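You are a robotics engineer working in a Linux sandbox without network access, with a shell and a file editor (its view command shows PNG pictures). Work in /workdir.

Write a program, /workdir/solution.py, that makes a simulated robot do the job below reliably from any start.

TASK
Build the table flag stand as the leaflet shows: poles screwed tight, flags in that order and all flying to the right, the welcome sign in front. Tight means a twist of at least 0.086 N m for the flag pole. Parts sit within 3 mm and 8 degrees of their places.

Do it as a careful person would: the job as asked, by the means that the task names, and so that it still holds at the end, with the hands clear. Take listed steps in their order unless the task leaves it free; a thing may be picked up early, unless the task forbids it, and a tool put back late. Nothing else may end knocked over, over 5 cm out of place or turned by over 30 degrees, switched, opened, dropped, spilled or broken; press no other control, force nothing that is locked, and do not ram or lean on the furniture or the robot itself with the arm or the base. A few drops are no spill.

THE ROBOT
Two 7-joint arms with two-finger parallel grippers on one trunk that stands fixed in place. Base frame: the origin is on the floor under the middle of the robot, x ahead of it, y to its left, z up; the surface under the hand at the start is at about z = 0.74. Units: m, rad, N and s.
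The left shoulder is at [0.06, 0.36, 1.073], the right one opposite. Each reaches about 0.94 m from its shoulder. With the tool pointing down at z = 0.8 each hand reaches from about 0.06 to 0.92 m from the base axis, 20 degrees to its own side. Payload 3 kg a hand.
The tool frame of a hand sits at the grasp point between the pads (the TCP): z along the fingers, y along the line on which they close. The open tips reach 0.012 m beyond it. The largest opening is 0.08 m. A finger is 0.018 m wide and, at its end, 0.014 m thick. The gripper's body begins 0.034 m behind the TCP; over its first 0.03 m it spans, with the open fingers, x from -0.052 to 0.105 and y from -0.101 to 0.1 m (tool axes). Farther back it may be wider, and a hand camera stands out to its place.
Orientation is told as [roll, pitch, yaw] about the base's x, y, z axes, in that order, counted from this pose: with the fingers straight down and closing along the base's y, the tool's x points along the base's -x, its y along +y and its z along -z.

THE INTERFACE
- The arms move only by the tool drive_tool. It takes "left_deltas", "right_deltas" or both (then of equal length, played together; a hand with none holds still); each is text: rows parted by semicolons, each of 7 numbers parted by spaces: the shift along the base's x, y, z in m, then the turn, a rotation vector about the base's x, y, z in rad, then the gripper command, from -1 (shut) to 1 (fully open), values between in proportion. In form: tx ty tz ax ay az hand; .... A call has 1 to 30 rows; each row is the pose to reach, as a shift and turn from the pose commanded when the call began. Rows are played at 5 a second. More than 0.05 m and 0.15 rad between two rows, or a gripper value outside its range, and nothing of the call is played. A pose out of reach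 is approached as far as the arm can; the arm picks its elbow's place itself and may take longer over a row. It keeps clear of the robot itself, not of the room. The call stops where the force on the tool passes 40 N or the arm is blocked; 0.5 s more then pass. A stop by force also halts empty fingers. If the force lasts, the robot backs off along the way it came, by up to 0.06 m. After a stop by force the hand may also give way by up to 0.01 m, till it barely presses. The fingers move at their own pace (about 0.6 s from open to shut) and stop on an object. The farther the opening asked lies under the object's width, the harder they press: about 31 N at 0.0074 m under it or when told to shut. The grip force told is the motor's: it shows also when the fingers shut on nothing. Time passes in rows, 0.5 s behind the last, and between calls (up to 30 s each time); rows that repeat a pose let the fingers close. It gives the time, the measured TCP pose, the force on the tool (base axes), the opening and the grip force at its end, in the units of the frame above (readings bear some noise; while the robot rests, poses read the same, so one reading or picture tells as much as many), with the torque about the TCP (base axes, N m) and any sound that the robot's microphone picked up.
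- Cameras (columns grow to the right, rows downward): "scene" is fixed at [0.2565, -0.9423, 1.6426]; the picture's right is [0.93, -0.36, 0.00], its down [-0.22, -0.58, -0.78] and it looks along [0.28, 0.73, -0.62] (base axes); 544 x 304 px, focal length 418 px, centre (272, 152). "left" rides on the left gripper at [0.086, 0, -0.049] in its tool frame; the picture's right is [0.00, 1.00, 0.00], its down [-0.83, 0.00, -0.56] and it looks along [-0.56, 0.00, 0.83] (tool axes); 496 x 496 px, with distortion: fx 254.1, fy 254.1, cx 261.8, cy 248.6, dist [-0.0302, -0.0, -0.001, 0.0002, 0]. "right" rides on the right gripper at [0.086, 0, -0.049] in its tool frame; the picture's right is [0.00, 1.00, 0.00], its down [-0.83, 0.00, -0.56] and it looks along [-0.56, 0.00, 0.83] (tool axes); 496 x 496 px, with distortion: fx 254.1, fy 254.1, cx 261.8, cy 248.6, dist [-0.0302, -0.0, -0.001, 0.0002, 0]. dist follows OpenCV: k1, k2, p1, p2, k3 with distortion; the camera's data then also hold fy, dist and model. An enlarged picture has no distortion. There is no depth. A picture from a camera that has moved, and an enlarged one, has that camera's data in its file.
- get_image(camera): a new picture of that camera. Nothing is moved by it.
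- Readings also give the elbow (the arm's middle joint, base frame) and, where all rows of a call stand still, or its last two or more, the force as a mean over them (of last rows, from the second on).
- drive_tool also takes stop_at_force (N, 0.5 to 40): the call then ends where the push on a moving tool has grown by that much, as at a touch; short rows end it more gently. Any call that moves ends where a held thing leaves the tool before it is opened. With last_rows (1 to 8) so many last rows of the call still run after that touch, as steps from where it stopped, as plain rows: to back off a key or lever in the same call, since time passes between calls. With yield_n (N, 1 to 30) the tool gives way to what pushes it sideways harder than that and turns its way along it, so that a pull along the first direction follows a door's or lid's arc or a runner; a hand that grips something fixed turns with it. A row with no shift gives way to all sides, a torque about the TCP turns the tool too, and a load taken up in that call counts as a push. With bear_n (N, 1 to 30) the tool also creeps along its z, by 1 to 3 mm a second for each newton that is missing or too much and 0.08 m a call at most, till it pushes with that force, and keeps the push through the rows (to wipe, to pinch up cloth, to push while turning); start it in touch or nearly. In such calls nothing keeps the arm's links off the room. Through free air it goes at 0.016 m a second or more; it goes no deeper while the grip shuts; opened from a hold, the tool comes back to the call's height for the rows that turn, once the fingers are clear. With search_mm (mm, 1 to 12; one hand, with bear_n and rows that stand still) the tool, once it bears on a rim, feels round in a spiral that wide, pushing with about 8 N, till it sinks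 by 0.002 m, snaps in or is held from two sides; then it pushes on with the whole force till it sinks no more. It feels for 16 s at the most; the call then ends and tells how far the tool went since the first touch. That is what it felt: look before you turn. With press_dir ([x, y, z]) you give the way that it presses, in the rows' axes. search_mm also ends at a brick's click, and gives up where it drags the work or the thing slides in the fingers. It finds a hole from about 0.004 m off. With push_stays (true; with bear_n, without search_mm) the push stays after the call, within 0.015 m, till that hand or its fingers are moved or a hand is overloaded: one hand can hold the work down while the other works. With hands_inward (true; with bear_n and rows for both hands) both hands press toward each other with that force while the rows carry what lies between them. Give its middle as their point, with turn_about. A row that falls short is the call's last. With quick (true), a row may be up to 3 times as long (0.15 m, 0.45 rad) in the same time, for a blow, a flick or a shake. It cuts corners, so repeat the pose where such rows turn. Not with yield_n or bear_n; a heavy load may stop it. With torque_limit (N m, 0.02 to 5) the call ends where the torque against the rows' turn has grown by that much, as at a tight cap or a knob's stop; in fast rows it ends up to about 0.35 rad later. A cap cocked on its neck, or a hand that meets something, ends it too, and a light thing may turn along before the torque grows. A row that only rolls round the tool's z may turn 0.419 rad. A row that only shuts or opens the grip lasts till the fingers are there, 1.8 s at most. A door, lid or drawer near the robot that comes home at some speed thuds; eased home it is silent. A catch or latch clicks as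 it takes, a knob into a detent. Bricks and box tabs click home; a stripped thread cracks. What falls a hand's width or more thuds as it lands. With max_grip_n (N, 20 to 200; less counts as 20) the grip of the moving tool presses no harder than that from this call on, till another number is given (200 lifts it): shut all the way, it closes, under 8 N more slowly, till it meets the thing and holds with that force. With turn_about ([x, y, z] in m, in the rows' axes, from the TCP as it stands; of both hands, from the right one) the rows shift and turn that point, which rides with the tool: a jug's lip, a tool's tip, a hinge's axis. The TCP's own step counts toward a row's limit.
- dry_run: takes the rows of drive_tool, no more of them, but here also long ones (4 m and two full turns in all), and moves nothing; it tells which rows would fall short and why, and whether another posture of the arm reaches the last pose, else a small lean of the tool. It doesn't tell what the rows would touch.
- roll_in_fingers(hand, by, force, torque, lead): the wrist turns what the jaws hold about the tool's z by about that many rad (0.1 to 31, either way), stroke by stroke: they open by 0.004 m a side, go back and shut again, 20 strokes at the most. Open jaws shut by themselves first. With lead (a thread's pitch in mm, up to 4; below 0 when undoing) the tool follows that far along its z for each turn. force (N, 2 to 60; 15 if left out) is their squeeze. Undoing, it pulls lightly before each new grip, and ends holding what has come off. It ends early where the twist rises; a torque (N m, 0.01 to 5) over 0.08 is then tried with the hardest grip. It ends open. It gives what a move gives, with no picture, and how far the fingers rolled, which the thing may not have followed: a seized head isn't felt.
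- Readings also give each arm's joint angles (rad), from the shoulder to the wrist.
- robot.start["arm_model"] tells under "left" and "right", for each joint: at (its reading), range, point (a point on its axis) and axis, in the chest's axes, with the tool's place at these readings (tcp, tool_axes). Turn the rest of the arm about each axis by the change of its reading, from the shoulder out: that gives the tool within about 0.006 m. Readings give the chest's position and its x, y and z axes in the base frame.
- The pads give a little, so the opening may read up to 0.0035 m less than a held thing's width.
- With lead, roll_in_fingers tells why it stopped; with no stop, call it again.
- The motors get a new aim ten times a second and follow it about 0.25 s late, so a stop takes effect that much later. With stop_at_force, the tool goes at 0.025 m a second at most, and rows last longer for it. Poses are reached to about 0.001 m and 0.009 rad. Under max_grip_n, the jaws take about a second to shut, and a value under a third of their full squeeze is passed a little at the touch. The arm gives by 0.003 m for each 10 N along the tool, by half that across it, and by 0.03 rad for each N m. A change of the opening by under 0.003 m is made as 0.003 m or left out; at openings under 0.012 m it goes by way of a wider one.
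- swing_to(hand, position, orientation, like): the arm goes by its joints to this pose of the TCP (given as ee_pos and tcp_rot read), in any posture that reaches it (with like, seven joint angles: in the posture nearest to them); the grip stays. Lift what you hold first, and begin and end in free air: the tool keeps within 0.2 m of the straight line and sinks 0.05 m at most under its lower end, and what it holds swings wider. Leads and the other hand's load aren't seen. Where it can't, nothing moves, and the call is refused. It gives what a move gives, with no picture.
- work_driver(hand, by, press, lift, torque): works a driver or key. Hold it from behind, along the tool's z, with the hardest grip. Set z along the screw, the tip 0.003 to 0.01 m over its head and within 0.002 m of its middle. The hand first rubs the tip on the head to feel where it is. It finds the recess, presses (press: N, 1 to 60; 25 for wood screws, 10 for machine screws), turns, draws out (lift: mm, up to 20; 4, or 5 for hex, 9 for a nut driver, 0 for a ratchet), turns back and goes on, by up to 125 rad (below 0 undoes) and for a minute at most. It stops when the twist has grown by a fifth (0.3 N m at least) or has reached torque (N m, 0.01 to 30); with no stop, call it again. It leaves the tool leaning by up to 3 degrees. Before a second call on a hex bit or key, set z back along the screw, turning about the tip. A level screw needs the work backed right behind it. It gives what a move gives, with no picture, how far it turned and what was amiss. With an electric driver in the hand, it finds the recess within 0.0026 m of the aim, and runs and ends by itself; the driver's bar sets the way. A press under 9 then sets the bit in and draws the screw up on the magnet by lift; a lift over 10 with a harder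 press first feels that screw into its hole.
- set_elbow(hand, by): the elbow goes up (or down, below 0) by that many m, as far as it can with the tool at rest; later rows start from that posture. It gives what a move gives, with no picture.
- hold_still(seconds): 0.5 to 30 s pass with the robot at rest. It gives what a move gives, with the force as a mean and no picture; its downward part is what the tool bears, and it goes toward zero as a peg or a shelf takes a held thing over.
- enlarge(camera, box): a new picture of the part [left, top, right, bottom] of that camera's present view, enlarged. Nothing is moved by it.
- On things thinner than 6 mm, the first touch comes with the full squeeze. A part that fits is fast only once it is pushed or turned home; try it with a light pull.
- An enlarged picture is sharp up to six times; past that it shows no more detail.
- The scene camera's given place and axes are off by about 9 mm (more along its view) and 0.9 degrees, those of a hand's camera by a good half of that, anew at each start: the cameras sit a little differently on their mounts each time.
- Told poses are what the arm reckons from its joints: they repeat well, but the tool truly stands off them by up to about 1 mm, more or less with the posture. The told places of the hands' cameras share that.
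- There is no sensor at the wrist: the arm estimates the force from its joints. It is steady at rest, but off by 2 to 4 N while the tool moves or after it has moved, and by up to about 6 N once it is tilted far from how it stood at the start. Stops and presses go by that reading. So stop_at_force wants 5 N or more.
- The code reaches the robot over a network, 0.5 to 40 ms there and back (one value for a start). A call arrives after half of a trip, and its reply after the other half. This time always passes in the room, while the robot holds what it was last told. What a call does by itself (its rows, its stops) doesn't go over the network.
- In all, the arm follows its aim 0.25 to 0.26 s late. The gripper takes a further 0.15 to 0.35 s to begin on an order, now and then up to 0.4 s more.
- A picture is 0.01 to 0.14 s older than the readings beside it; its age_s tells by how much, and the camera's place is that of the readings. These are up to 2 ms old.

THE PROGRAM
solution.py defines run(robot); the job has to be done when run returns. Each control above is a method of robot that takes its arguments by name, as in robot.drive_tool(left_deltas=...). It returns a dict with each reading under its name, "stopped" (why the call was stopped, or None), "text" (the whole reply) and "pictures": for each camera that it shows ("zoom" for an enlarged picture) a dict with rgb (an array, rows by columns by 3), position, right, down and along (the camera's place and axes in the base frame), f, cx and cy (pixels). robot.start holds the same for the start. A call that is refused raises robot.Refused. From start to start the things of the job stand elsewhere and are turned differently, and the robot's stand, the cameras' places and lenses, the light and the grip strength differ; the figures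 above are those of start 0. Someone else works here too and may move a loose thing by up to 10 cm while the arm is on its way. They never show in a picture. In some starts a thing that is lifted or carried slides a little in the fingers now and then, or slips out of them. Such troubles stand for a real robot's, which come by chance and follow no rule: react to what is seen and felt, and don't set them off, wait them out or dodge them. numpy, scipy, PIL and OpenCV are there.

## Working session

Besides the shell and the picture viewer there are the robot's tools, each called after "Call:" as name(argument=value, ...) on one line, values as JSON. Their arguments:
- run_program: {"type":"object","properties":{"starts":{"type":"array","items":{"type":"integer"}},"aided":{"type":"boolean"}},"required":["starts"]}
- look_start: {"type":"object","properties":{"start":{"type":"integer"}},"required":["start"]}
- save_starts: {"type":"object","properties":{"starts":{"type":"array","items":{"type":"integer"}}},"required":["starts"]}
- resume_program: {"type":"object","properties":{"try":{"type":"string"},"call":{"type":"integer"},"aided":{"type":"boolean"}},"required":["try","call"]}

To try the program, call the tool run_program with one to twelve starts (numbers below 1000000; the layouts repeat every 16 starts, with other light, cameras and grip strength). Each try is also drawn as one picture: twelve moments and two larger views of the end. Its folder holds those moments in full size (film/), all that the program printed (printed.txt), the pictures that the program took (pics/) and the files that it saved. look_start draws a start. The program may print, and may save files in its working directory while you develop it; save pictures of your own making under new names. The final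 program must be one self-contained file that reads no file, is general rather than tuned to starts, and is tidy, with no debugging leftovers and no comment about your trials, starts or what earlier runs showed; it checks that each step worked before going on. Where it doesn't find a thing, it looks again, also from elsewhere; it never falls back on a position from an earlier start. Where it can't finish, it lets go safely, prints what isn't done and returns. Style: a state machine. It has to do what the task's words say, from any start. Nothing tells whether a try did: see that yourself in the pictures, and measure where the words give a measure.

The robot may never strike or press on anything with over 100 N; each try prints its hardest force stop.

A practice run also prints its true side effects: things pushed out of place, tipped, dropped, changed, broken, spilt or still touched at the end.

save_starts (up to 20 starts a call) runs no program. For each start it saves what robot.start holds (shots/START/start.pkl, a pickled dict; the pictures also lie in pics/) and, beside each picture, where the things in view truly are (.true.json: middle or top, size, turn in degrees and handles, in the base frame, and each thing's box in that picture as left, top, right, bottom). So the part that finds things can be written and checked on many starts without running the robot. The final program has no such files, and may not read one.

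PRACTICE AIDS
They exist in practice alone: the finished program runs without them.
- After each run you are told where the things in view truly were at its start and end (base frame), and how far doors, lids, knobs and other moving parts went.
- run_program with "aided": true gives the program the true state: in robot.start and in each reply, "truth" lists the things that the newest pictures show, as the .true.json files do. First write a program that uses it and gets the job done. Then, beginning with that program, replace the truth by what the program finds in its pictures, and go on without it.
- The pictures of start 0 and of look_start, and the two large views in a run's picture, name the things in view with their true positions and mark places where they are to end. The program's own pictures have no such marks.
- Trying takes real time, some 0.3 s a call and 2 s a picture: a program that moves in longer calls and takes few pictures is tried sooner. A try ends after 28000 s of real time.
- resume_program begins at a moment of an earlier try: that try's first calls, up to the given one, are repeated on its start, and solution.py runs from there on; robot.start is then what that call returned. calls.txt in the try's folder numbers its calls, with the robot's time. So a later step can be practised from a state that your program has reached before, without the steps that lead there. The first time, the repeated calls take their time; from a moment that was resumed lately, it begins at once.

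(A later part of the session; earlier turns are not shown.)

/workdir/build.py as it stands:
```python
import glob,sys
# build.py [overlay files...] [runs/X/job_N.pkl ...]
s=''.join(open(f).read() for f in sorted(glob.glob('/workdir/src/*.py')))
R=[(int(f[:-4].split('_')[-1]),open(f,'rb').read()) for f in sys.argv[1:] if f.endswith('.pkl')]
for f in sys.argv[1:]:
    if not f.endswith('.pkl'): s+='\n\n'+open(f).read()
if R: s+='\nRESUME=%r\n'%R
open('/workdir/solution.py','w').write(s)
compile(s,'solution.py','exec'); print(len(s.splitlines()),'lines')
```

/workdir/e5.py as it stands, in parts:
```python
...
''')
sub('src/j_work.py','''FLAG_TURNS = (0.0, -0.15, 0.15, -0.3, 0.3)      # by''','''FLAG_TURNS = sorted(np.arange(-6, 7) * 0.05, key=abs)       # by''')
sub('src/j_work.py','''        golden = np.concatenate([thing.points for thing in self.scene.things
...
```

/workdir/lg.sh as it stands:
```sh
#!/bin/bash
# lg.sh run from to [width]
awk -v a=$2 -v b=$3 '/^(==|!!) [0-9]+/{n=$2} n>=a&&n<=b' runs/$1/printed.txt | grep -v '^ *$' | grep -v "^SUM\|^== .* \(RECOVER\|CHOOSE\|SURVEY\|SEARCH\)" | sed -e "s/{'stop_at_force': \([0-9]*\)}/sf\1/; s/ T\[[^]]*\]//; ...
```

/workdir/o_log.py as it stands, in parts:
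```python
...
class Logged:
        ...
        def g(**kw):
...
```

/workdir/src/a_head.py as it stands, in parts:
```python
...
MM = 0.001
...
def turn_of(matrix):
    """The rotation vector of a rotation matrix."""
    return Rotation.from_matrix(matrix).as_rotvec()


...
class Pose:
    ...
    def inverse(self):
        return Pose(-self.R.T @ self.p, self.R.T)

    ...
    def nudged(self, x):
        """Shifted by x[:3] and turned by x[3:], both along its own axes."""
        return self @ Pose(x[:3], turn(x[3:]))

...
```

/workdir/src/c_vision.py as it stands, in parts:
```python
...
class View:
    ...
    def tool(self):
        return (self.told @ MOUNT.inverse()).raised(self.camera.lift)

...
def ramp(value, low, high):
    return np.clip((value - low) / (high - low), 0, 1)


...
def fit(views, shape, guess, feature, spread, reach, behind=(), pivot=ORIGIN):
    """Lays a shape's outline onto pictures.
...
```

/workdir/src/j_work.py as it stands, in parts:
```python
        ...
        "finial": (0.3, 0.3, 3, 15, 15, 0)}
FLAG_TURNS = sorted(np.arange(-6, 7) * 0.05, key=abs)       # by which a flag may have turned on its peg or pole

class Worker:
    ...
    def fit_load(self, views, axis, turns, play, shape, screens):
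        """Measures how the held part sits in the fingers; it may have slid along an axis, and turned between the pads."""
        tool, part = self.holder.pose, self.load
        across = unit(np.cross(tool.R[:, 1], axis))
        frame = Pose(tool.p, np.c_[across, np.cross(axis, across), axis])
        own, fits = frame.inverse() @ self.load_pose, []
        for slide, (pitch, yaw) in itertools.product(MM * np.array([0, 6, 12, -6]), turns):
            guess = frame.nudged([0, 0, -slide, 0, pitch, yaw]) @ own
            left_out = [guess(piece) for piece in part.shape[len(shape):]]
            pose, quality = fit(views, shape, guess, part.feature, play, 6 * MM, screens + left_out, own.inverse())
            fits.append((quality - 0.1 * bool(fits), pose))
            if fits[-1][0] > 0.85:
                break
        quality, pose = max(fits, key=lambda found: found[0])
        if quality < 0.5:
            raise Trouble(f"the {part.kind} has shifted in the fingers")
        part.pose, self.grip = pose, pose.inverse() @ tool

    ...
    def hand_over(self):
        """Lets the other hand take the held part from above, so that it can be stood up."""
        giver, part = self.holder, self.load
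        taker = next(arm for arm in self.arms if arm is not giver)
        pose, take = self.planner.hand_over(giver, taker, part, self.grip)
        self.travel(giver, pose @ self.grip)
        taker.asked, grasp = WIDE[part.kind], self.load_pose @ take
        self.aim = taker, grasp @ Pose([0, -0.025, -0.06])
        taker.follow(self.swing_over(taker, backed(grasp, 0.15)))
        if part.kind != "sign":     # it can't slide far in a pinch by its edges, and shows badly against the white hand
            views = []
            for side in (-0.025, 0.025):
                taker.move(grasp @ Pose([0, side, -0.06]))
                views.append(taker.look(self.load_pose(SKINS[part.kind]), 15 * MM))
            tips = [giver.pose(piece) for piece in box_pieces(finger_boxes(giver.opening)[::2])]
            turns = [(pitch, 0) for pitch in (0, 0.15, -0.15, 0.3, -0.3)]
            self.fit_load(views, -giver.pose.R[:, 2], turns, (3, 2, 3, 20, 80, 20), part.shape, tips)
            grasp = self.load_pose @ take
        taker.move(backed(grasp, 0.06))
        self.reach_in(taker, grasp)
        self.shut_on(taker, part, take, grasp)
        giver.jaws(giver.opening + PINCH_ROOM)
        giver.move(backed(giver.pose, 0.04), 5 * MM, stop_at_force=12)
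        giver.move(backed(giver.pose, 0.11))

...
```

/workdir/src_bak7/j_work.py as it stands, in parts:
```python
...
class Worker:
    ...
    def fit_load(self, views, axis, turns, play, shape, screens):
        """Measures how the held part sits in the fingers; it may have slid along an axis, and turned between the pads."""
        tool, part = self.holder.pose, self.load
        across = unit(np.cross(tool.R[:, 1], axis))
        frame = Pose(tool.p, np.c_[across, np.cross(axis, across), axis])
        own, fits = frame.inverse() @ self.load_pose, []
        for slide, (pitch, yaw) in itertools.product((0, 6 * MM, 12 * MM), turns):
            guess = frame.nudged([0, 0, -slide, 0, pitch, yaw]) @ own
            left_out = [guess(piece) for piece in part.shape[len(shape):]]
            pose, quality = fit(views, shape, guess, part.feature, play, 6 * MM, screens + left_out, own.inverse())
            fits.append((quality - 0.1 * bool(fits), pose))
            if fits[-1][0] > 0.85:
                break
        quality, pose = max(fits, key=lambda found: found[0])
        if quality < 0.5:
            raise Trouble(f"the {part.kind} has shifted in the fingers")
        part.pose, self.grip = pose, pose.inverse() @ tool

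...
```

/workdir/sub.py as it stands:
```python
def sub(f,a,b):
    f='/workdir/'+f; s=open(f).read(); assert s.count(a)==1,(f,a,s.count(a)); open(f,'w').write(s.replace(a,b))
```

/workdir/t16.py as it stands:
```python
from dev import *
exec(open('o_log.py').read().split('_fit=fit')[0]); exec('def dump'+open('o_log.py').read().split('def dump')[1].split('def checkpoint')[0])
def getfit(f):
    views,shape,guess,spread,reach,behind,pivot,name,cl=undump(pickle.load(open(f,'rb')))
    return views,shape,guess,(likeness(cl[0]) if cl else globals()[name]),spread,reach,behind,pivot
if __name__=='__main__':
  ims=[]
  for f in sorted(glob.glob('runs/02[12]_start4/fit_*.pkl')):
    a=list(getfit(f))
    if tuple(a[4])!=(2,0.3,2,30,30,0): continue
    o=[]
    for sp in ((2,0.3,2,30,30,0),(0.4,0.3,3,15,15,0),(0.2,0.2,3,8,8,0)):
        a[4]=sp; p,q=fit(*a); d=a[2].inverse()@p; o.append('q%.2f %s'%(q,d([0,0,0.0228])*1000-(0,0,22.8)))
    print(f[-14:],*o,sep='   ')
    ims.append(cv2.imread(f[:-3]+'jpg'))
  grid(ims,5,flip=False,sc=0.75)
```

```bash
cd /workdir; cat > t78.py <<'E'
from t16 import *
for f in sorted(glob.glob('runs/051_start74/fit_993_203.pkl')):
  a=list(getfit(f)); g=a[2]; piv=g@a[7]; out=[]
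  print('grip',a[7].p*1000,a[7].R.round(2).tolist())
  for x in (-10,-5,0,5,10):
   for slide in (-6,0,6):
    for pitch in (0,0.1,-0.1):
      a[2]=piv.nudged([x*MM,0,-slide*MM,0,pitch,0])@a[7].inverse(); p,q=fit(*a); out.append((q,x,slide,pitch,p))
  out.sort(key=lambda o:-o[0])
  for q,x,slide,pitch,p in out[:5]: print(x,slide,pitch,'q%.2f'%q,(piv.inverse()@p@a[7]).p*1000,turn_of((piv.inverse()@p@a[7]).R))
E
python t78.py; ./lg.sh 051_start74 973 983 190 | head; ./lg.sh 051_start74 996 1030 190 | grep -v fit_1006 | head -20
```

```text
grip [-3.    7.56 28.  ] [[-0.94, -0.0, -0.34], [-0.34, 0.0, 0.94], [0.0, 1.0, -0.0]]
0 -6 -0.1 q0.99 [-0.74  0.88 -0.82] [ 0.   -0.06 -0.  ]
-5 -6 -0.1 q0.99 [-0.75  0.89 -0.82] [ 0.   -0.06 -0.  ]
-10 0 -0.1 q0.99 [-0.76  0.88 -0.83] [ 0.   -0.06 -0.  ]
-5 0 -0.1 q0.84 [ 0.52  0.27 -0.19] [-0.01 -0.07  0.01]
5 -6 -0.1 q0.79 [-0.29  0.43 -0.64] [-0.   -0.07 -0.  ]
== 973 PICK_UP t2024 w3022 blue None right 2.2 [-2.72  7.52 28.  ] tilt 0 w56 
  fit_977_202 q1.00 d[0.3  0.28 0.26] r[1. 1. 0.]
  #981 drive r n5 sf9 p[739.3, -261.2, 800.0] F[1.1, -0.1, 0.7] op65.5 g0  
  #982 drive r n6 sf7 p[739.3, -261.2, 794.4] F[1.1, 0.1, 0.2] op65.5 g0  
== 996 HAND_OVER t2079 w3108
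  #1013 drive l n5 sf9 p[505.1, 134.1, 907.5] F[-1.2, -1.7, -1.1] op24.1 g0  
  #1014 drive l n7 sf7 p[506.0, 132.1, 901.6] F[-2.3, -1.7, 0.5] op24.1 g0  
  #1017 drive r n9 sf12 p[549.3, 76.5, 888.7] F[-0.9, 0.0, -0.2] op65.9 g0  
== 1018 PUT_DOWN t2127 w3188
  fit_1023_233 q1.00 d[-0.16 -0.13  2.31] r[-0.  0.  2.]
  #1025 drive l n18 sf8 p[671.9, 29.2, 793.1] F[-2.5, -1.5, -0.6] op1.1 g30  
  #1026 drive l n5 sf8 p[672.6, 29.1, 790.6] F[-2.4, -1.7, 5.0] op1.1 g30  
  #1027 drive l n3 sf11 p[672.8, 29.1, 790.2] F[-2.4, -3.0, 8.7] op1.1 g30  
  fit_1033_234 q1.00 d[-0.66  0.1  -0.05] r[-0.  0.  1.]
```

```bash
cd /workdir; python - <<'E'
from sub import sub
sub('src/j_work.py','''        for slide, (pitch, yaw) in itertools.product(MM * np.array([0, 6, 12, -6]), turns):
''','''        for slide, (pitch, yaw) in itertools.product((0, 6 * MM, 12 * MM), turns):
''')
sub('src/j_work.py','''            fits.append((quality - 0.1 * bool(fits), pose))
''','''            risen = (pose @ own.inverse()).p @ axis - tool.p @ axis     # a part does not slide up into the hand
            fits.append((quality - 0.1 * bool(fits) - 0.5 * ramp(risen, 5 * MM, 10 * MM), pose))
''')
sub('src/j_work.py','''            turns = [(pitch, 0) for pitch in (0, 0.15, -0.15, 0.3, -0.3)]
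''','''            turns = [(pitch, 0) for pitch in SMALL_TURNS]
''')
sub('src/j_work.py','''FLAG_TURNS = sorted(np.arange(-6, 7) * 0.05, key=abs)       # by which a flag may have turned on its peg or pole''','''SMALL_TURNS = sorted(np.arange(-6, 7) * 0.05, key=abs)      # by which a part may have turned on its post or in a pinch''')
E
sed -i 's/FLAG_TURNS/SMALL_TURNS/g' src/*.py; python build.py o_log.py o_r.py; grep -n "SMALL_TURNS" src/*.py | cut -c1-170; for s in 68 69 73 75 77 78 79; do echo "-- $s"; grep -A0 "^!!" runs/051_start$s/printed.txt | cut -c1-150; done; ./lg.sh 051_start73 160 171 160; ./lg.sh 051_start68 420 450 160 | grep -v "^  #" | awk '/^  fit/{n++; if(n>2) next} !/^  fit/{n=0} {print}'
```

```text
2858 lines
src/j_work.py:8:SMALL_TURNS = sorted(np.arange(-6, 7) * 0.05, key=abs)      # by which a part may have turned on its post or in a pinch
src/j_work.py:112:        turns = {"flag": SMALL_TURNS, "sign": np.arange(-4, 5) * 0.025}.get(thing.kind, (0.0,))
src/j_work.py:126:            found = self.measure([view], flag, (6, 6, 0.2, 0, 0, 60), 8 * MM, screens, [spun(flag.pose, angle) for angle in SMALL_TURNS])
src/j_work.py:184:        guesses = [spun(pose, angle) for pose in places for angle in (SMALL_TURNS if part.kind == "flag" else (0,))]
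src/j_work.py:397:            turns = [(pitch, 0) for pitch in SMALL_TURNS]
-- 68
!! 485 FIT: the part has slipped out of the right hand ['thread_on', 'line_up', 'travel', 'follow', 'play', 'call']
--
!! 660 TAKE: the part has slipped out of the right hand ['take', 'move', 'follow', 'play', 'call']
--
!! 826 FIT: the part has slipped out of the left hand ['slot_in', 'travel', 'swing_over', 'swing_to', 'call']
--
!! 901 PUT_DOWN: the part has slipped out of the left hand ['put_down', 'travel', 'follow', 'play', 'call']
-- 69
!! 84 TAKE: a rosette is not where it was expected ['take', 'grasp', 'sight', 'measure']
--
!! 704 TAKE: the part has slipped out of the right hand ['take', 'move', 'follow', 'play', 'call']
-- 73
!! 171 TAKE: the fingers missed the rosette ['take', 'grasp', 'shut_on']
-- 75
!! 224 TAKE: the part has slipped out of the right hand ['take', 'move', 'follow', 'play', 'call']
--
!! 606 FIT: a flag is not where it was expected ['thread_on', 'line_up', 'sight_post', 'measure']
-- 77
!! 571 TAKE: a finial is not where it was expected ['take', 'grasp', 'sight', 'measure']
-- 78
!! 345 TAKE: the part has slipped out of the left hand ['take', 'move', 'follow', 'play', 'call']
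--
!! 633 TAKE: the part has slipped out of the right hand ['take', 'move', 'follow', 'play', 'call']
-- 79
!! 615 PUT_DOWN: a sign is not where it was expected ['put_down', 'sight', 'measure']
== 161 CHECK t283 w506
  fit_164_18 q0.98 d[-0.96  0.29  0.12] r[-0. -0. -0.]
check rosette 1 0.1 0.0
== 164 TAKE t286 w511 rosette None left 2.7 [ 0.    0.   16.68] tilt 25  
  fit_168_19 q0.92 d[ 1.82  0.17 -0.04] r[-0. -0. -0.]
  #170 drive l n3 sf9 p[789.6, 370.5, 756.8] F[-0.7, 1.8, -0.4] op50.0 g0  
!! 171 TAKE: the fingers missed the rosette ['take', 'grasp', 'shut_on']
   text: ["left joints allow a turn about the tool's z of: [2.967, -3.142]"] [[0.115, 1.208, -0.082, 0.939, -0.29, 1.265, -0.84], [-0.672, -0.541, -0.002, 2.475
== 428 CHECK t1160 w1831
  fit_431_56 q0.25 d[-0.06 -2.35 -1.36] r[ -7.  13. -19.]
  fit_431_57 q0.30 d[ 0.01 -2.96 -2.57] r[-26.  16. -10.]
check flag 3 0.1 -7.0
== 431 MEND t1163 w1840
  fit_437_60 q0.91 d[-0.53 -0.09  3.1 ] r[ 0.  1. -0.]
  fit_437_61 q0.88 d[-0.3  -0.11  1.8 ] r[ 0.  1. 50.]
== 446 CHECK t1186 w1879
  fit_449_73 q0.93 d[-0.26 -1.61 -0.15] r[ 2. 18. 11.]
  fit_449_74 q0.93 d[-0.18 -1.62 -0.14] r[ 2. 18. 61.]
check flag 3 -0.1 0.6
== 449 TAKE t1189 w1888 red 2 right 1.5 [ 0.  0. 47.] tilt 0  
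  fit_455_86 q1.00 d[ 1.74  0.3  -0.12] r[ -4.   0. -10.]
  fit_460_87 q1.00 d[ 0.07  0.08 -0.78] r[ 1. -0. -8.]
```

```bash
cd /workdir; python build.py >/dev/null; python - <<'E'
import ast,re,collections
s=open('solution.py').read(); t=ast.parse(s)
names=collections.Counter(re.findall(r'[A-Za-z_][A-Za-z_0-9]*',s))
for n in ast.walk(t):
    if isinstance(n,(ast.FunctionDef,ast.ClassDef)) and names[n.name]<2 and not n.name.startswith('__'): print('unused',n.name)
for n in t.body:
    if isinstance(n,ast.Assign):
        for x in ast.walk(n.targets[0]):
            if isinstance(x,ast.Name) and names[x.id]<2: print('unused',x.id)
print(max(map(len,s.splitlines())), sum(len(l)>135 for l in s.splitlines()))
E
python build.py o_log.py o_r.py
```

```text
142 5
2858 lines
```

Call:
run_program(starts=[80,81,82,83,84,85,86,87,90,92,94,95])

```text
start 80: the program ran to its end; ended at 2642 s after 1266 calls; force stops 0; side effects: none; picture: runs/052_start80/film.png
truly, at the start (base frame, m): weighted flag base middle [0.588, 0.049, 0.764], turned -86.0 degrees; rosette middle [0.802, 0.139, 0.744], turned 99.0 degrees; table flag middle [0.893, -0.121, 0.784], turned -98.0 degrees; ball finial middle [0.62, -0.326, 0.755], turned 144.0 degrees; rosette middle [0.727, 0.231, 0.744], turned -109.0 degrees; table flag middle [0.853, -0.116, 0.784], turned -98.0 degrees; ball finial middle [0.691, 0.069, 0.755], turned 54.0 degrees; rosette middle [0.8, 0.243, 0.744], turned -117.0 degrees; table flag middle [0.814, -0.11, 0.784], turned -98.0 degrees; ball finial middle [0.795, 0.073, 0.755], turned -69.0 degrees; rosette middle [0.778, -0.284, 0.744], turned 23.0 degrees; table flag middle [0.774, -0.105, 0.784], turned -98.0 degrees; ball finial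 middle [0.704, -0.291, 0.755], turned 58.0 degrees; welcome sign middle [0.729, -0.104, 0.764], turned -98.0 degrees; flag pole middle [0.651, 0.404, 0.839], turned 76.0 degrees; flag pole middle [0.718, 0.386, 0.839], turned 76.0 degrees
truly, at the end (base frame, m): weighted flag base middle [0.586, 0.052, 0.764], turned -87.0 degrees; rosette middle [0.596, 0.003, 0.774], turned 100.0 degrees; table flag middle [0.588, 0.162, 0.921], turned -87.0 degrees; ball finial middle [0.602, -0.097, 0.967], turned -167.0 degrees; rosette middle [0.591, 0.101, 0.774], turned -126.0 degrees; table flag middle [0.593, 0.062, 0.921], turned -87.0 degrees; ball finial middle [0.592, 0.101, 0.967], turned 143.0 degrees; rosette middle [0.586, 0.202, 0.774], turned -115.0 degrees; table flag middle [0.599, -0.038, 0.922], turned -87.0 degrees; ball finial middle [0.655, 0.057, 0.748], turned 3.0 degrees; rosette middle [0.602, -0.097, 0.774], turned 25.0 degrees; table flag middle [0.605, -0.137, 0.921], turned -86.0 degrees; ball finial middle [0.597, 0.002, 0.967], turned 75.0 degrees; welcome sign middle [0.441, -0.09, 0.758], turned -135.0 degrees; flag pole middle [0.602, -0.098, 0.871], turned 31.0 degrees; flag pole middle [0.586, 0.202, 0.871], turned 46.0 degrees
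                                                                                                                                                                                                                                                                                                                                                                                                                                                                                                                                                                                                                                                                                                                                                                                                                                                                                                                                                                                                                                                                                                                                                                                                                                                                                                                                                                                                                                                                                                                                                                                                                                                                                                                                        
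SUM 1266 15 w3442 218!PUT_DOWN finial: slip; 343!FIT pole: the left arm did not arrive (it fell short); 723!CHOOSE finial: no finial can be brought to its post; 764!CHOOSE None: no finial can be brought to its post; 816!CHOOSE None: no finial can be brought to its post; 856!CHOOSE None: no finial can be brought to its post; 896!CHOOSE None: no finial can be brought to its post; 948!CHOOSE None: no finial can be brought to its post; 1000!CHOOSE None: no finial can be brought to its post; 1040!CHOOSE None: no finial can be brought to its post; 1080!CHOOSE None: no finial can be brought to its post; 1120!CHOOSE None: no finial can be brought to its post; 1160!CHOOSE None: no finial can be brought to its post; 1224!CHOOSE None: no finial can be brought to its post; 1264!CHOOSE None: no finial can be brought to its post

start 81: the program ran to its end; ended at 1803 s after 803 calls; force stops 0; side effects: none; picture: runs/052_start81/film.png
truly, at the start (base frame, m): weighted flag base middle [0.615, 0.15, 0.764], turned -90.0 degrees; rosette middle [0.753, 0.022, 0.744], turned 142.0 degrees; table flag middle [0.842, -0.154, 0.784], turned -89.0 degrees; ball finial middle [0.802, 0.086, 0.755], turned 180.0 degrees; rosette middle [0.815, 0.216, 0.744], turned -113.0 degrees; table flag middle [0.802, -0.154, 0.784], turned -89.0 degrees; ball finial middle [0.547, -0.095, 0.755], turned -16.0 degrees; rosette middle [0.747, 0.233, 0.744], turned 34.0 degrees; table flag middle [0.762, -0.155, 0.784], turned -89.0 degrees; ball finial middle [0.498, 0.045, 0.755], turned -53.0 degrees; rosette middle [0.715, 0.095, 0.744], turned -42.0 degrees; table flag middle [0.722, -0.155, 0.784], turned -89.0 degrees; ball finial middle [0.5, -0.074, 0.755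], turned -2.0 degrees; welcome sign middle [0.677, -0.161, 0.764], turned -89.0 degrees; flag pole middle [0.739, 0.482, 0.839], turned 89.0 degrees; flag pole middle [0.809, 0.481, 0.839], turned 89.0 degrees
truly, at the end (base frame, m): weighted flag base middle [0.615, 0.15, 0.764], turned -90.0 degrees; rosette middle [0.623, 0.001, 0.774], turned -128.0 degrees; table flag middle [0.623, 0.26, 0.921], turned -90.0 degrees; ball finial middle [0.623, 0.2, 0.967], turned -75.0 degrees; rosette middle [0.623, 0.3, 0.774], turned 171.0 degrees; table flag middle [0.624, 0.161, 0.921], turned -89.0 degrees; ball finial middle [0.624, 0.1, 0.967], turned -30.0 degrees; rosette middle [0.623, 0.201, 0.774], turned 142.0 degrees; table flag middle [0.624, 0.061, 0.921], turned -90.0 degrees; ball finial middle [0.623, 0.3, 0.967], turned -94.0 degrees; rosette middle [0.624, 0.1, 0.774], turned 78.0 degrees; table flag middle [0.624, -0.039, 0.921], turned -90.0 degrees; ball finial middle [0.623, 0.001, 0.967], turned 73.0 degrees; welcome sign middle [0.585, 0.149, 0.778], turned -90.0 degrees; flag pole middle [0.623, 0.0, 0.871], turned 46.0 degrees; flag pole middle [0.623, 0.3, 0.871], turned 45.0 degrees
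                                                                                                                                                                                                                                                                                                                                                                                                                                                                                                                                                                                                                                                                                                                                                                                                                                                                                                                                                                                                                                                                                                                                                                                                                                                                                                                                                                                                                                                                                                                                                                                                                                                                                                                                                                                                                                                                                                                                                                                                                                                                                                                                                                                                                                                                                                                                                                                                                      
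SUM 803 17 w2507 609!TAKE finial: the fingers missed the finial; 709!CHECK sign: a rosette is not where it was expected; 752!CHECK flag: a flag is not where it was expected

start 82: the program ran to its end; ended at 1812 s after 716 calls; force stops 0; side effects: none; picture: runs/052_start82/film.png
truly, at the start (base frame, m): weighted flag base middle [0.565, 0.05, 0.764], turned -90.0 degrees; rosette middle [0.789, -0.08, 0.744], turned 72.0 degrees; table flag middle [0.676, -0.258, 0.784], turned -94.0 degrees; ball finial middle [0.648, -0.007, 0.755], turned 20.0 degrees; rosette middle [0.44, 0.037, 0.744], turned -108.0 degrees; table flag middle [0.636, -0.255, 0.784], turned -94.0 degrees; ball finial middle [0.756, 0.088, 0.755], turned 100.0 degrees; rosette middle [0.721, 0.026, 0.744], turned -145.0 degrees; table flag middle [0.596, -0.253, 0.784], turned -94.0 degrees; ball finial middle [0.444, -0.08, 0.755], turned 151.0 degrees; rosette middle [0.647, 0.135, 0.744], turned 76.0 degrees; table flag middle [0.557, -0.25, 0.784], turned -94.0 degrees; ball finial middle [0.745, -0.381, 0.755], turned -72.0 degrees; welcome sign middle [0.511, -0.252, 0.764], turned -94.0 degrees; flag pole middle [0.576, 0.372, 0.839], turned 95.0 degrees; flag pole middle [0.646, 0.378, 0.839], turned 95.0 degrees
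truly, at the end (base frame, m): weighted flag base middle [0.565, 0.05, 0.764], turned -90.0 degrees; rosette middle [0.572, -0.1, 0.774], turned -19.0 degrees; table flag middle [0.573, 0.16, 0.921], turned -91.0 degrees; ball finial middle [0.574, 0.2, 0.967], turned 168.0 degrees; rosette middle [0.574, 0.0, 0.774], turned -139.0 degrees; table flag middle [0.574, 0.06, 0.921], turned -90.0 degrees; ball finial middle [0.574, 0.1, 0.967], turned 174.0 degrees; rosette middle [0.574, 0.099, 0.774], turned -26.0 degrees; table flag middle [0.573, -0.04, 0.922], turned -91.0 degrees; ball finial middle [0.573, 0.0, 0.967], turned 75.0 degrees; rosette middle [0.575, 0.2, 0.774], turned 45.0 degrees; table flag middle [0.573, -0.14, 0.921], turned -90.0 degrees; ball finial middle [0.573, -0.1, 0.967], turned -14.0 degrees; welcome sign middle [0.536, 0.051, 0.778], turned -90.0 degrees; flag pole middle [0.573, -0.1, 0.871], turned 34.0 degrees; flag pole middle [0.573, 0.0, 0.871], turned 127.0 degrees
                                                                                                                                                                                                                                                                                                                                                                                                                                                                                                                                                                                                                                                                                                                                                                                                                                                                                                                                                                                                                                                                                                                                                                                                                                                                                                                                                                                                                                  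                                                                                                                                                                                                                                                                                                                                                                                                                                                                                                                                                                                                                                                                                                                                                                                                                                                                                                                                                                                                                                                                                        
SUM 716 17 w2572 84!TAKE rosette: a rosette is not where it was expected

start 83: the program ran to its end; ended at 1536 s after 635 calls; force stops 0; side effects: none; picture: runs/052_start83/film.png
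truly, at the start (base frame, m): weighted flag base middle [0.565, 0.05, 0.764], turned -90.0 degrees; rosette middle [0.479, -0.007, 0.744], turned -11.0 degrees; table flag middle [0.825, -0.207, 0.784], turned -92.0 degrees; ball finial middle [0.491, -0.393, 0.755], turned -67.0 degrees; rosette middle [0.456, 0.049, 0.744], turned -82.0 degrees; table flag middle [0.785, -0.206, 0.784], turned -92.0 degrees; ball finial middle [0.69, -0.054, 0.755], turned -81.0 degrees; rosette middle [0.719, 0.189, 0.744], turned 124.0 degrees; table flag middle [0.745, -0.204, 0.784], turned -92.0 degrees; ball finial middle [0.789, -0.348, 0.755], turned 88.0 degrees; rosette middle [0.736, -0.018, 0.744], turned -161.0 degrees; table flag middle [0.705, -0.203, 0.784], turned -92.0 degrees; ball finial middle [0.603, -0.361, 0.755], turned 157.0 degrees; welcome sign middle [0.66, -0.206, 0.764], turned -92.0 degrees; flag pole middle [0.729, 0.387, 0.839], turned 62.0 degrees; flag pole middle [0.791, 0.354, 0.839], turned 62.0 degrees
truly, at the end (base frame, m): weighted flag base middle [0.565, 0.051, 0.764], turned -90.0 degrees; rosette middle [0.573, 0.0, 0.774], turned 49.0 degrees; table flag middle [0.573, 0.161, 0.921], turned -90.0 degrees; ball finial middle [0.573, -0.099, 0.967], turned -20.0 degrees; rosette middle [0.573, 0.1, 0.774], turned -142.0 degrees; table flag middle [0.573, 0.061, 0.922], turned -90.0 degrees; ball finial middle [0.573, 0.201, 0.967], turned -19.0 degrees; rosette middle [0.573, 0.201, 0.774], turned 19.0 degrees; table flag middle [0.572, -0.039, 0.921], turned -91.0 degrees; ball finial middle [0.573, 0.101, 0.967], turned 134.0 degrees; rosette middle [0.573, -0.098, 0.774], turned -115.0 degrees; table flag middle [0.572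, -0.139, 0.921], turned -91.0 degrees; ball finial middle [0.573, 0.001, 0.967], turned 155.0 degrees; welcome sign middle [0.535, 0.051, 0.778], turned -90.0 degrees; flag pole middle [0.573, -0.099, 0.871], turned 29.0 degrees; flag pole middle [0.573, 0.201, 0.871], turned 31.0 degrees
                                                                                                                                                                                                                                                                                                                                                                                                                                                                                                                                                                                                                                                                                                                                                                                                                                                                                                                                                                                                                                                                                                                                                                                                                                                                                                                                                                                                                                                                                                                                                                                                                                                                                                                                                                                                                                                                                                                                                                                                                                                                                                                                                                                             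                                                                                                                                                                                                                                                                                                                                                                                    
SUM 635 17 w2227

start 84: the program ran to its end; ended at 2354 s after 1087 calls; force stops 0; side effects: none; picture: runs/052_start84/film.png
truly, at the start (base frame, m): weighted flag base middle [0.508, 0.063, 0.764], turned -94.0 degrees; rosette middle [0.769, 0.059, 0.744], turned 90.0 degrees; table flag middle [0.82, -0.077, 0.784], turned -94.0 degrees; ball finial middle [0.637, -0.22, 0.755], turned -29.0 degrees; rosette middle [0.64, 0.571, 0.744], turned -47.0 degrees; table flag middle [0.78, -0.075, 0.784], turned -94.0 degrees; ball finial middle [0.582, -0.192, 0.755], turned 134.0 degrees; rosette middle [0.534, 0.409, 0.744], turned 35.0 degrees; table flag middle [0.74, -0.072, 0.784], turned -94.0 degrees; ball finial middle [0.731, -0.234, 0.755], turned 157.0 degrees; table flag middle [0.7, -0.07, 0.784], turned -94.0 degrees; ball finial middle [0.451, -0.266, 0.755], turned 25.0 degrees; welcome sign middle [0.655, -0.072, 0.764], turned -94.0 degrees; flag pole middle [0.659, 0.457, 0.839], turned 98.0 degrees; flag pole middle [0.729, 0.466, 0.839], turned 98.0 degrees; flag pole middle [0.669, 0.387, 0.839], turned 98.0 degrees
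truly, at the end (base frame, m): weighted flag base middle [0.508, 0.063, 0.764], turned -94.0 degrees; rosette middle [0.506, -0.087, 0.774], turned 137.0 degrees; table flag middle [0.524, 0.173, 0.921], turned -92.0 degrees; ball finial middle [0.519, 0.112, 0.967], turned -168.0 degrees; rosette middle [0.525, 0.212, 0.774], turned -86.0 degrees; table flag middle [0.516, 0.073, 0.921], turned -94.0 degrees; ball finial middle [0.526, 0.212, 0.967], turned 41.0 degrees; rosette middle [0.519, 0.112, 0.774], turned -13.0 degrees; table flag middle [0.51, -0.027, 0.921], turned -93.0 degrees; ball finial middle [0.506, -0.087, 0.967], turned -174.0 degrees; rosette middle [0.513, 0.012, 0.774], turned 120.0 degrees; table flag middle [0.504, -0.127, 0.921], turned -92.0 degrees; ball finial middle [0.512, 0.013, 0.967], turned 66.0 degrees; welcome sign middle [0.475, 0.064, 0.778], turned -94.0 degrees; flag pole middle [0.506, -0.087, 0.871], turned -56.0 degrees; flag pole middle [0.512, 0.013, 0.871], turned 108.0 degrees
                                                                                                                                                                                                                                                                                                                                                                                                                                                                                                                                                                                                                                                                                                                                                                                                                                                                                                                                                                                                                                                                                                                                                                                                                                                                                                                                                                                                          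                                                                                                                                                                                                                                                                                                                                                                                                                                                                                                                                                                                                                                                                                                                                                                                                                                                   
SUM 1087 17 w3103 90!TAKE rosette: slip; 169!FIT rosette: slip; 224!FIT rosette: slip; 405!FIT pole: slip; 447 PICK_UP; 458 HAND_OVER; 698!FIT flag: the flag sticks on its post; 710!FIT flag: the flag sticks on its post; 840!TAKE finial: a finial is not where it was expected; 922!FIT finial: slip; 963 PICK_UP; 975 HAND_OVER

start 85: the program ran to its end; ended at 1684 s after 747 calls; force stops 0; side effects: none; picture: runs/052_start85/film.png
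truly, at the start (base frame, m): weighted flag base middle [0.529, 0.207, 0.764], turned -99.0 degrees; rosette middle [0.651, 0.321, 0.744], turned 83.0 degrees; table flag middle [0.815, 0.03, 0.784], turned -81.0 degrees; ball finial middle [0.518, -0.094, 0.755], turned 101.0 degrees; rosette middle [0.755, 0.259, 0.744], turned 58.0 degrees; table flag middle [0.775, 0.024, 0.784], turned -81.0 degrees; ball finial middle [0.686, 0.149, 0.755], turned 94.0 degrees; rosette middle [0.756, 0.173, 0.744], turned 23.0 degrees; table flag middle [0.736, 0.019, 0.784], turned -81.0 degrees; ball finial middle [0.506, -0.045, 0.755], turned 150.0 degrees; rosette middle [0.816, -0.134, 0.744], turned 175.0 degrees; table flag middle [0.696, 0.013, 0.784], turned -81.0 degrees; ball finial middle [0.736, -0.141, 0.755], turned 37.0 degrees; welcome sign middle [0.653, 0.001, 0.764], turned -81.0 degrees; flag pole middle [0.643, 0.546, 0.839], turned 81.0 degrees; flag pole middle [0.712, 0.534, 0.839], turned 81.0 degrees
truly, at the end (base frame, m): weighted flag base middle [0.529, 0.207, 0.764], turned -99.0 degrees; rosette middle [0.544, 0.255, 0.774], turned 92.0 degrees; table flag middle [0.555, 0.314, 0.921], turned -99.0 degrees; ball finial middle [0.562, 0.353, 0.967], turned 149.0 degrees; rosette middle [0.528, 0.156, 0.774], turned 78.0 degrees; table flag middle [0.539, 0.215, 0.921], turned -98.0 degrees; ball finial middle [0.529, 0.157, 0.967], turned 84.0 degrees; rosette middle [0.512, 0.058, 0.774], turned 88.0 degrees; table flag middle [0.522, 0.117, 0.921], turned -99.0 degrees; ball finial middle [0.545, 0.254, 0.967], turned 126.0 degrees; rosette middle [0.561, 0.354, 0.774], turned 166.0 degrees; table flag middle [0.506, 0.018, 0.921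], turned -99.0 degrees; ball finial middle [0.512, 0.058, 0.967], turned 30.0 degrees; welcome sign middle [0.5, 0.212, 0.778], turned -99.0 degrees; flag pole middle [0.512, 0.057, 0.871], turned 40.0 degrees; flag pole middle [0.561, 0.353, 0.871], turned 41.0 degrees
                                                                                                                                                                                                                                                                                                                                                                                                                                                                                                                                                                                                                                                                                                                                                                                                                                                                                                                                                                                                                                                                                                                                                                                                                                                                                                                                                                                                                                                                                                                                                                                                                                                                                                                                                                                                                                                                                                                                                                                                                                                                                                                                                                                                                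                                                                                                                                                                                                                                                                                                         
SUM 747 17 w2378 126!TAKE rosette: a rosette is not where it was expected

start 86: the program ran to its end; ended at 1646 s after 689 calls; force stops 0; side effects: none; picture: runs/052_start86/film.png
truly, at the start (base frame, m): weighted flag base middle [0.615, 0.2, 0.764], turned -90.0 degrees; rosette middle [0.463, 0.218, 0.744], turned 61.0 degrees; table flag middle [0.86, -0.065, 0.784], turned -90.0 degrees; ball finial middle [0.442, 0.087, 0.755], turned 139.0 degrees; rosette middle [0.79, 0.227, 0.744], turned 175.0 degrees; table flag middle [0.82, -0.065, 0.784], turned -90.0 degrees; ball finial middle [0.397, -0.081, 0.755], turned 82.0 degrees; rosette middle [0.83, 0.37, 0.744], turned -90.0 degrees; table flag middle [0.78, -0.065, 0.784], turned -90.0 degrees; ball finial middle [0.697, -0.233, 0.755], turned -3.0 degrees; rosette middle [0.713, 0.257, 0.744], turned -68.0 degrees; table flag middle [0.74, -0.065, 0.784], turned -90.0 degrees; ball finial middle [0.559, -0.052, 0.755], turned -135.0 degrees; welcome sign middle [0.695, -0.07, 0.764], turned -90.0 degrees; flag pole middle [0.53, 0.584, 0.839], turned 80.0 degrees; flag pole middle [0.599, 0.572, 0.839], turned 80.0 degrees
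truly, at the end (base frame, m): weighted flag base middle [0.613, 0.201, 0.764], turned -90.0 degrees; rosette middle [0.621, 0.151, 0.774], turned 31.0 degrees; table flag middle [0.623, 0.311, 0.921], turned -89.0 degrees; ball finial middle [0.622, 0.35, 0.967], turned 108.0 degrees; rosette middle [0.621, 0.051, 0.774], turned 160.0 degrees; table flag middle [0.623, 0.211, 0.921], turned -88.0 degrees; ball finial middle [0.622, 0.15, 0.967], turned 69.0 degrees; rosette middle [0.621, 0.35, 0.774], turned -114.0 degrees; table flag middle [0.622, 0.111, 0.921], turned -89.0 degrees; ball finial middle [0.621, 0.051, 0.967], turned 26.0 degrees; rosette middle [0.621, 0.251, 0.774], turned 67.0 degrees; table flag middle [0.622, 0.011, 0.921], turned -89.0 degrees; ball finial middle [0.622, 0.25, 0.967], turned -30.0 degrees; welcome sign middle [0.583, 0.201, 0.778], turned -90.0 degrees; flag pole middle [0.621, 0.051, 0.871], turned 48.0 degrees; flag pole middle [0.622, 0.351, 0.871], turned 29.0 degrees
                                                                                                                                                                                                                                                                                                                                                                                                                                                                                                                                                                                                                                                                                                                                                                                                                                                                                                                                                                                                                                                                                                                                                                                                                                                                                                                                                                                                                       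                                                                                                                                                                                                                                                                                                                                                                                                                                                                                                                                                                                                                                                                                                                                                                                                                                                                                                                                                                                                                                                                                                                                                          
SUM 689 17 w2390

start 87: the program ran to its end; ended at 1649 s after 710 calls; force stops 0; side effects: none; picture: runs/052_start87/film.png
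truly, at the start (base frame, m): weighted flag base middle [0.623, 0.214, 0.764], turned -89.0 degrees; rosette middle [0.572, 0.586, 0.744], turned -50.0 degrees; table flag middle [0.858, -0.062, 0.784], turned -88.0 degrees; ball finial middle [0.565, -0.147, 0.755], turned -61.0 degrees; rosette middle [0.718, 0.198, 0.744], turned -115.0 degrees; table flag middle [0.818, -0.064, 0.784], turned -88.0 degrees; ball finial middle [0.543, 0.005, 0.755], turned 44.0 degrees; rosette middle [0.813, 0.128, 0.744], turned 60.0 degrees; table flag middle [0.778, -0.066, 0.784], turned -88.0 degrees; ball finial middle [0.638, -0.051, 0.755], turned 146.0 degrees; rosette middle [0.494, 0.375, 0.744], turned 93.0 degrees; table flag middle [0.738, -0.067, 0.784], turned -88.0 degrees; ball finial middle [0.777, -0.205, 0.755], turned -171.0 degrees; welcome sign middle [0.693, -0.074, 0.764], turned -88.0 degrees; flag pole middle [0.655, 0.525, 0.839], turned 90.0 degrees; flag pole middle [0.725, 0.525, 0.839], turned 90.0 degrees
truly, at the end (base frame, m): weighted flag base middle [0.623, 0.216, 0.764], turned -88.0 degrees; rosette middle [0.626, 0.367, 0.774], turned -94.0 degrees; table flag middle [0.628, 0.327, 0.921], turned -87.0 degrees; ball finial middle [0.632, 0.166, 0.967], turned -15.0 degrees; rosette middle [0.632, 0.167, 0.774], turned 25.0 degrees; table flag middle [0.63, 0.227, 0.921], turned -88.0 degrees; ball finial middle [0.627, 0.366, 0.967], turned -1.0 degrees; rosette middle [0.635, 0.067, 0.774], turned 54.0 degrees; table flag middle [0.633, 0.127, 0.921], turned -89.0 degrees; ball finial middle [0.629, 0.266, 0.967], turned -91.0 degrees; rosette middle [0.628, 0.267, 0.774], turned 79.0 degrees; table flag middle [0.636, 0.027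, 0.921], turned -89.0 degrees; ball finial middle [0.635, 0.067, 0.967], turned -168.0 degrees; welcome sign middle [0.593, 0.216, 0.778], turned -88.0 degrees; flag pole middle [0.635, 0.067, 0.871], turned 50.0 degrees; flag pole middle [0.626, 0.366, 0.871], turned 46.0 degrees
                                                                                                                                                                                                                                                                                                                                                                                                                                                                                                                                                                                                                                                                                                                                                                                                                                                                                                                                                                                                                                                                                                                                                                                                                                                                                                                                                                                                                                                                                                                                                                                                                                                                                                                                                                                                                                                                                                                                                                                                                                                                                                                                                                                                     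                                                                                                                                                                                                                                                                                                                                                                            
SUM 710 17 w2335

start 90: the program ran to its end; ended at 2797 s after 1240 calls; force stops 0; side effects: none; picture: runs/052_start90/film.png
truly, at the start (base frame, m): weighted flag base middle [0.423, -0.127, 0.764], turned 101.0 degrees; rosette middle [0.825, 0.021, 0.744], turned 102.0 degrees; table flag middle [0.812, -0.249, 0.784], turned -92.0 degrees; ball finial middle [0.623, -0.383, 0.755], turned -107.0 degrees; rosette middle [0.731, 0.425, 0.744], turned -57.0 degrees; table flag middle [0.772, -0.248, 0.784], turned -92.0 degrees; ball finial middle [0.898, -0.116, 0.755], turned 120.0 degrees; rosette middle [0.588, 0.215, 0.744], turned 47.0 degrees; table flag middle [0.732, -0.246, 0.784], turned -92.0 degrees; ball finial middle [0.669, -0.407, 0.755], turned 31.0 degrees; rosette middle [0.717, -0.028, 0.744], turned -71.0 degrees; table flag middle [0.692, -0.244, 0.784], turned -92.0 degrees; ball finial middle [0.527, -0.504, 0.755], turned -1.0 degrees; welcome sign middle [0.647, -0.248, 0.764], turned -92.0 degrees; flag pole middle [0.738, 0.272, 0.839], turned 81.0 degrees; flag pole middle [0.807, 0.261, 0.839], turned 81.0 degrees
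truly, at the end (base frame, m): weighted flag base middle [0.422, -0.126, 0.764], turned 101.0 degrees; rosette middle [0.445, -0.274, 0.774], turned -67.0 degrees; table flag middle [0.437, -0.235, 0.921], turned 101.0 degrees; ball finial middle [0.424, -0.176, 0.967], turned -68.0 degrees; rosette middle [0.425, -0.176, 0.774], turned -136.0 degrees; table flag middle [0.416, -0.137, 0.921], turned 102.0 degrees; ball finial middle [0.445, -0.273, 0.967], turned 18.0 degrees; rosette middle [0.405, -0.078, 0.774], turned 18.0 degrees; table flag middle [0.397, -0.039, 0.921], turned 100.0 degrees; ball finial middle [0.405, -0.078, 0.967], turned 118.0 degrees; rosette middle [0.385, 0.019, 0.774], turned -77.0 degrees; table flag middle [0.377, 0.059, 0.921], turned 101.0 degrees; ball finial middle [0.385, 0.02, 0.967], turned 159.0 degrees; welcome sign middle [0.452, -0.119, 0.778], turned 102.0 degrees; flag pole middle [0.384, 0.02, 0.871], turned -20.0 degrees; flag pole middle [0.444, -0.274, 0.871], turned 1.0 degrees
                                                                                                                                                                                                                                                                                                                                                                                                                                                                                                                                                                                                                                                                                                                                                                                                                                                                                                                                                                                                                                                                                                                                                                                                                                                                                                                                                                                                       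                                                                                                                                                                                                                                                                                                                                                                                                                                                                                                                                                                                        
SUM 1240 17 w3611 113!FIT rosette: slip; 270!FIT pole: slip; 312 PICK_UP; 323 HAND_OVER; 399!FIT pole: the pole could not be spun (the grip shut on nothi; 427 MEND; 429!MEND pole: a pole is not where it was expected; 458 MEND; 460!MEND pole: a pole is not where it was expected; 501 PICK_UP; 517 HAND_OVER; 942!PUT_DOWN sign: a sign is not where it was expected; 985 PICK_UP; 997 HAND_OVER; 1027!PUT_DOWN sign: a sign is not where it was expected; 1070 PICK_UP; 1081 HAND_OVER; 1091!HAND_OVER sign: the right arm was held up (stopped in row 9 (left ; 1137 PICK_UP; 1149 HAND_OVER

start 92: the program ran to its end; ended at 2215 s after 927 calls; force stops 0; side effects: none; picture: runs/052_start92/film.png
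truly, at the start (base frame, m): weighted flag base middle [0.491, 0.196, 0.764], turned 67.0 degrees; rosette middle [0.521, 0.441, 0.744], turned 65.0 degrees; table flag middle [0.819, -0.099, 0.784], turned -89.0 degrees; ball finial middle [0.681, 0.286, 0.755], turned -149.0 degrees; rosette middle [0.658, 0.112, 0.744], turned 22.0 degrees; table flag middle [0.779, -0.099, 0.784], turned -89.0 degrees; ball finial middle [0.489, -0.102, 0.755], turned 175.0 degrees; rosette middle [0.462, -0.051, 0.744], turned 81.0 degrees; table flag middle [0.739, -0.099, 0.784], turned -89.0 degrees; ball finial middle [0.761, 0.073, 0.755], turned 139.0 degrees; rosette middle [0.734, 0.28, 0.744], turned -85.0 degrees; table flag middle [0.699, -0.1, 0.784], turned -89.0 degrees; ball finial middle [0.503, -0.168, 0.755], turned -25.0 degrees; welcome sign middle [0.654, -0.106, 0.764], turned -89.0 degrees; flag pole middle [0.684, 0.479, 0.839], turned 87.0 degrees; flag pole middle [0.754, 0.476, 0.839], turned 87.0 degrees
truly, at the end (base frame, m): weighted flag base middle [0.49, 0.196, 0.764], turned 67.0 degrees; rosette middle [0.424, 0.062, 0.774], turned 56.0 degrees; table flag middle [0.44, 0.097, 0.921], turned 66.0 degrees; ball finial middle [0.464, 0.154, 0.967], turned -157.0 degrees; rosette middle [0.503, 0.245, 0.774], turned 14.0 degrees; table flag middle [0.479, 0.189, 0.921], turned 67.0 degrees; ball finial middle [0.503, 0.246, 0.967], turned 124.0 degrees; rosette middle [0.541, 0.337, 0.774], turned 118.0 degrees; table flag middle [0.518, 0.281, 0.921], turned 67.0 degrees; ball finial middle [0.425, 0.06, 0.967], turned 164.0 degrees; rosette middle [0.464, 0.154, 0.774], turned -91.0 degrees; table flag middle [0.557, 0.373, 0.921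], turned 67.0 degrees; ball finial middle [0.542, 0.337, 0.967], turned 12.0 degrees; welcome sign middle [0.517, 0.185, 0.778], turned 67.0 degrees; flag pole middle [0.542, 0.337, 0.871], turned 78.0 degrees; flag pole middle [0.424, 0.061, 0.871], turned 33.0 degrees
                                                                                                                                                                                                                                                                                                                                                                                                                                                                                                                                                                                                                                                                                                                                                                                                                                                                                                                                                                                                                                                                                                                                                                                                                                                                                                                                                                                                                                                                                                                                                                                                                                                                                                                                                                                                                                                                                                                                                                                                                                                                                                                                                                                                                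                                                                                                                                                                                                                                                                      
SUM 927 17 w2969 418!PUT_DOWN flag: slip; 461 PUSH; 511 PUSH; 609 PUSH; 661 PUSH; 715 PICK_UP; 726 HAND_OVER

start 94: the program ran to its end; ended at 1865 s after 822 calls; force stops 0; side effects: none; picture: runs/052_start94/film.png
truly, at the start (base frame, m): weighted flag base middle [0.517, 0.092, 0.764], turned -21.0 degrees; rosette middle [0.518, 0.276, 0.744], turned 73.0 degrees; table flag middle [0.773, -0.125, 0.784], turned -91.0 degrees; ball finial middle [0.592, -0.24, 0.755], turned 111.0 degrees; rosette middle [0.711, 0.282, 0.744], turned 53.0 degrees; table flag middle [0.733, -0.125, 0.784], turned -91.0 degrees; ball finial middle [0.752, -0.002, 0.755], turned 6.0 degrees; rosette middle [0.639, 0.281, 0.744], turned 38.0 degrees; table flag middle [0.693, -0.124, 0.784], turned -91.0 degrees; ball finial middle [0.741, 0.083, 0.755], turned -93.0 degrees; rosette middle [0.802, 0.161, 0.744], turned 115.0 degrees; table flag middle [0.653, -0.124, 0.784], turned -91.0 degrees; ball finial middle [0.544, -0.121, 0.755], turned -33.0 degrees; welcome sign middle [0.608, -0.129, 0.764], turned -91.0 degrees; flag pole middle [0.625, 0.472, 0.839], turned 100.0 degrees; flag pole middle [0.694, 0.484, 0.839], turned 100.0 degrees
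truly, at the end (base frame, m): weighted flag base middle [0.516, 0.091, 0.764], turned -22.0 degrees; rosette middle [0.566, 0.08, 0.774], turned 90.0 degrees; table flag middle [0.417, 0.139, 0.921], turned -23.0 degrees; ball finial middle [0.658, 0.042, 0.967], turned 92.0 degrees; rosette middle [0.381, 0.155, 0.774], turned 31.0 degrees; table flag middle [0.51, 0.103, 0.921], turned -21.0 degrees; ball finial middle [0.473, 0.118, 0.967], turned 11.0 degrees; rosette middle [0.473, 0.118, 0.774], turned 59.0 degrees; table flag middle [0.602, 0.065, 0.921], turned -21.0 degrees; ball finial middle [0.38, 0.155, 0.967], turned -23.0 degrees; rosette middle [0.659, 0.042, 0.774], turned 45.0 degrees; table flag middle [0.695, 0.028, 0.921], turned -20.0 degrees; ball finial middle [0.566, 0.08, 0.967], turned 80.0 degrees; welcome sign middle [0.506, 0.064, 0.778], turned -22.0 degrees; flag pole middle [0.658, 0.042, 0.871], turned 55.0 degrees; flag pole middle [0.565, 0.08, 0.871], turned 97.0 degrees
                                                                                                                                                                                                                                                                                                                                                                                                                                                                                                                                                                                                                                                                                                                                                                                                                                                                                                                                                                                                                                                                                                                                                                                                                                                                                                                                                                                                                            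                                                                                                                                                                                                                                                                                                                                                                                                                                                                                                                                                                                                                                                                                                                                                                                                                                                                                                                                                                                                                              
SUM 822 17 w2628 129!TAKE rosette: the fingers missed the rosette; 390!TAKE pole: slip; 591!FIT finial: slip; 634 PICK_UP; 648 HAND_OVER

start 95: the program ran to its end; ended at 1697 s after 666 calls; force stops 0; side effects: none; picture: runs/052_start95/film.png
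truly, at the start (base frame, m): weighted flag base middle [0.565, -0.05, 0.764], turned -90.0 degrees; rosette middle [0.461, 0.186, 0.744], turned 135.0 degrees; table flag middle [0.822, -0.296, 0.784], turned -87.0 degrees; ball finial middle [0.648, 0.051, 0.755], turned 39.0 degrees; rosette middle [0.435, -0.058, 0.744], turned -156.0 degrees; table flag middle [0.782, -0.298, 0.784], turned -87.0 degrees; ball finial middle [0.659, -0.445, 0.755], turned 19.0 degrees; rosette middle [0.679, 0.103, 0.744], turned 169.0 degrees; table flag middle [0.742, -0.3, 0.784], turned -87.0 degrees; ball finial middle [0.409, -0.229, 0.755], turned 109.0 degrees; rosette middle [0.678, -0.111, 0.744], turned -81.0 degrees; table flag middle [0.702, -0.302, 0.784], turned -87.0 degrees; ball finial middle [0.653, -0.063, 0.755], turned -80.0 degrees; welcome sign middle [0.657, -0.31, 0.764], turned -87.0 degrees; flag pole middle [0.617, 0.294, 0.839], turned 95.0 degrees; flag pole middle [0.687, 0.299, 0.839], turned 95.0 degrees
truly, at the end (base frame, m): weighted flag base middle [0.565, -0.05, 0.764], turned -90.0 degrees; rosette middle [0.574, 0.001, 0.774], turned 119.0 degrees; table flag middle [0.572, 0.061, 0.921], turned -91.0 degrees; ball finial middle [0.573, 0.1, 0.967], turned -32.0 degrees; rosette middle [0.574, -0.199, 0.774], turned -66.0 degrees; table flag middle [0.574, -0.039, 0.921], turned -89.0 degrees; ball finial middle [0.574, -0.099, 0.967], turned 32.0 degrees; rosette middle [0.573, 0.1, 0.774], turned 154.0 degrees; table flag middle [0.574, -0.139, 0.921], turned -89.0 degrees; ball finial middle [0.574, -0.199, 0.967], turned 141.0 degrees; rosette middle [0.573, -0.1, 0.774], turned 173.0 degrees; table flag middle [0.573, -0.239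, 0.921], turned -92.0 degrees; ball finial middle [0.573, 0.0, 0.967], turned 13.0 degrees; welcome sign middle [0.535, -0.05, 0.778], turned -90.0 degrees; flag pole middle [0.574, -0.2, 0.871], turned 36.0 degrees; flag pole middle [0.573, -0.1, 0.871], turned 114.0 degrees
                                                                                                                                                                                                                                                                                                                                                                                                                                                                                                                                                                                                                                                                                                                                                                                                                                                                                                                                                                                                                                                                                                                                                                                                                                                                                                                                                                                                                                                                                                                                                                                                                                                                                                                                                                                                                                                                                                                                                                                                                                                                                                                                                                                                          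                                                                                                                                                                                                                                                                                                                                                                       
SUM 666 17 w2446
```

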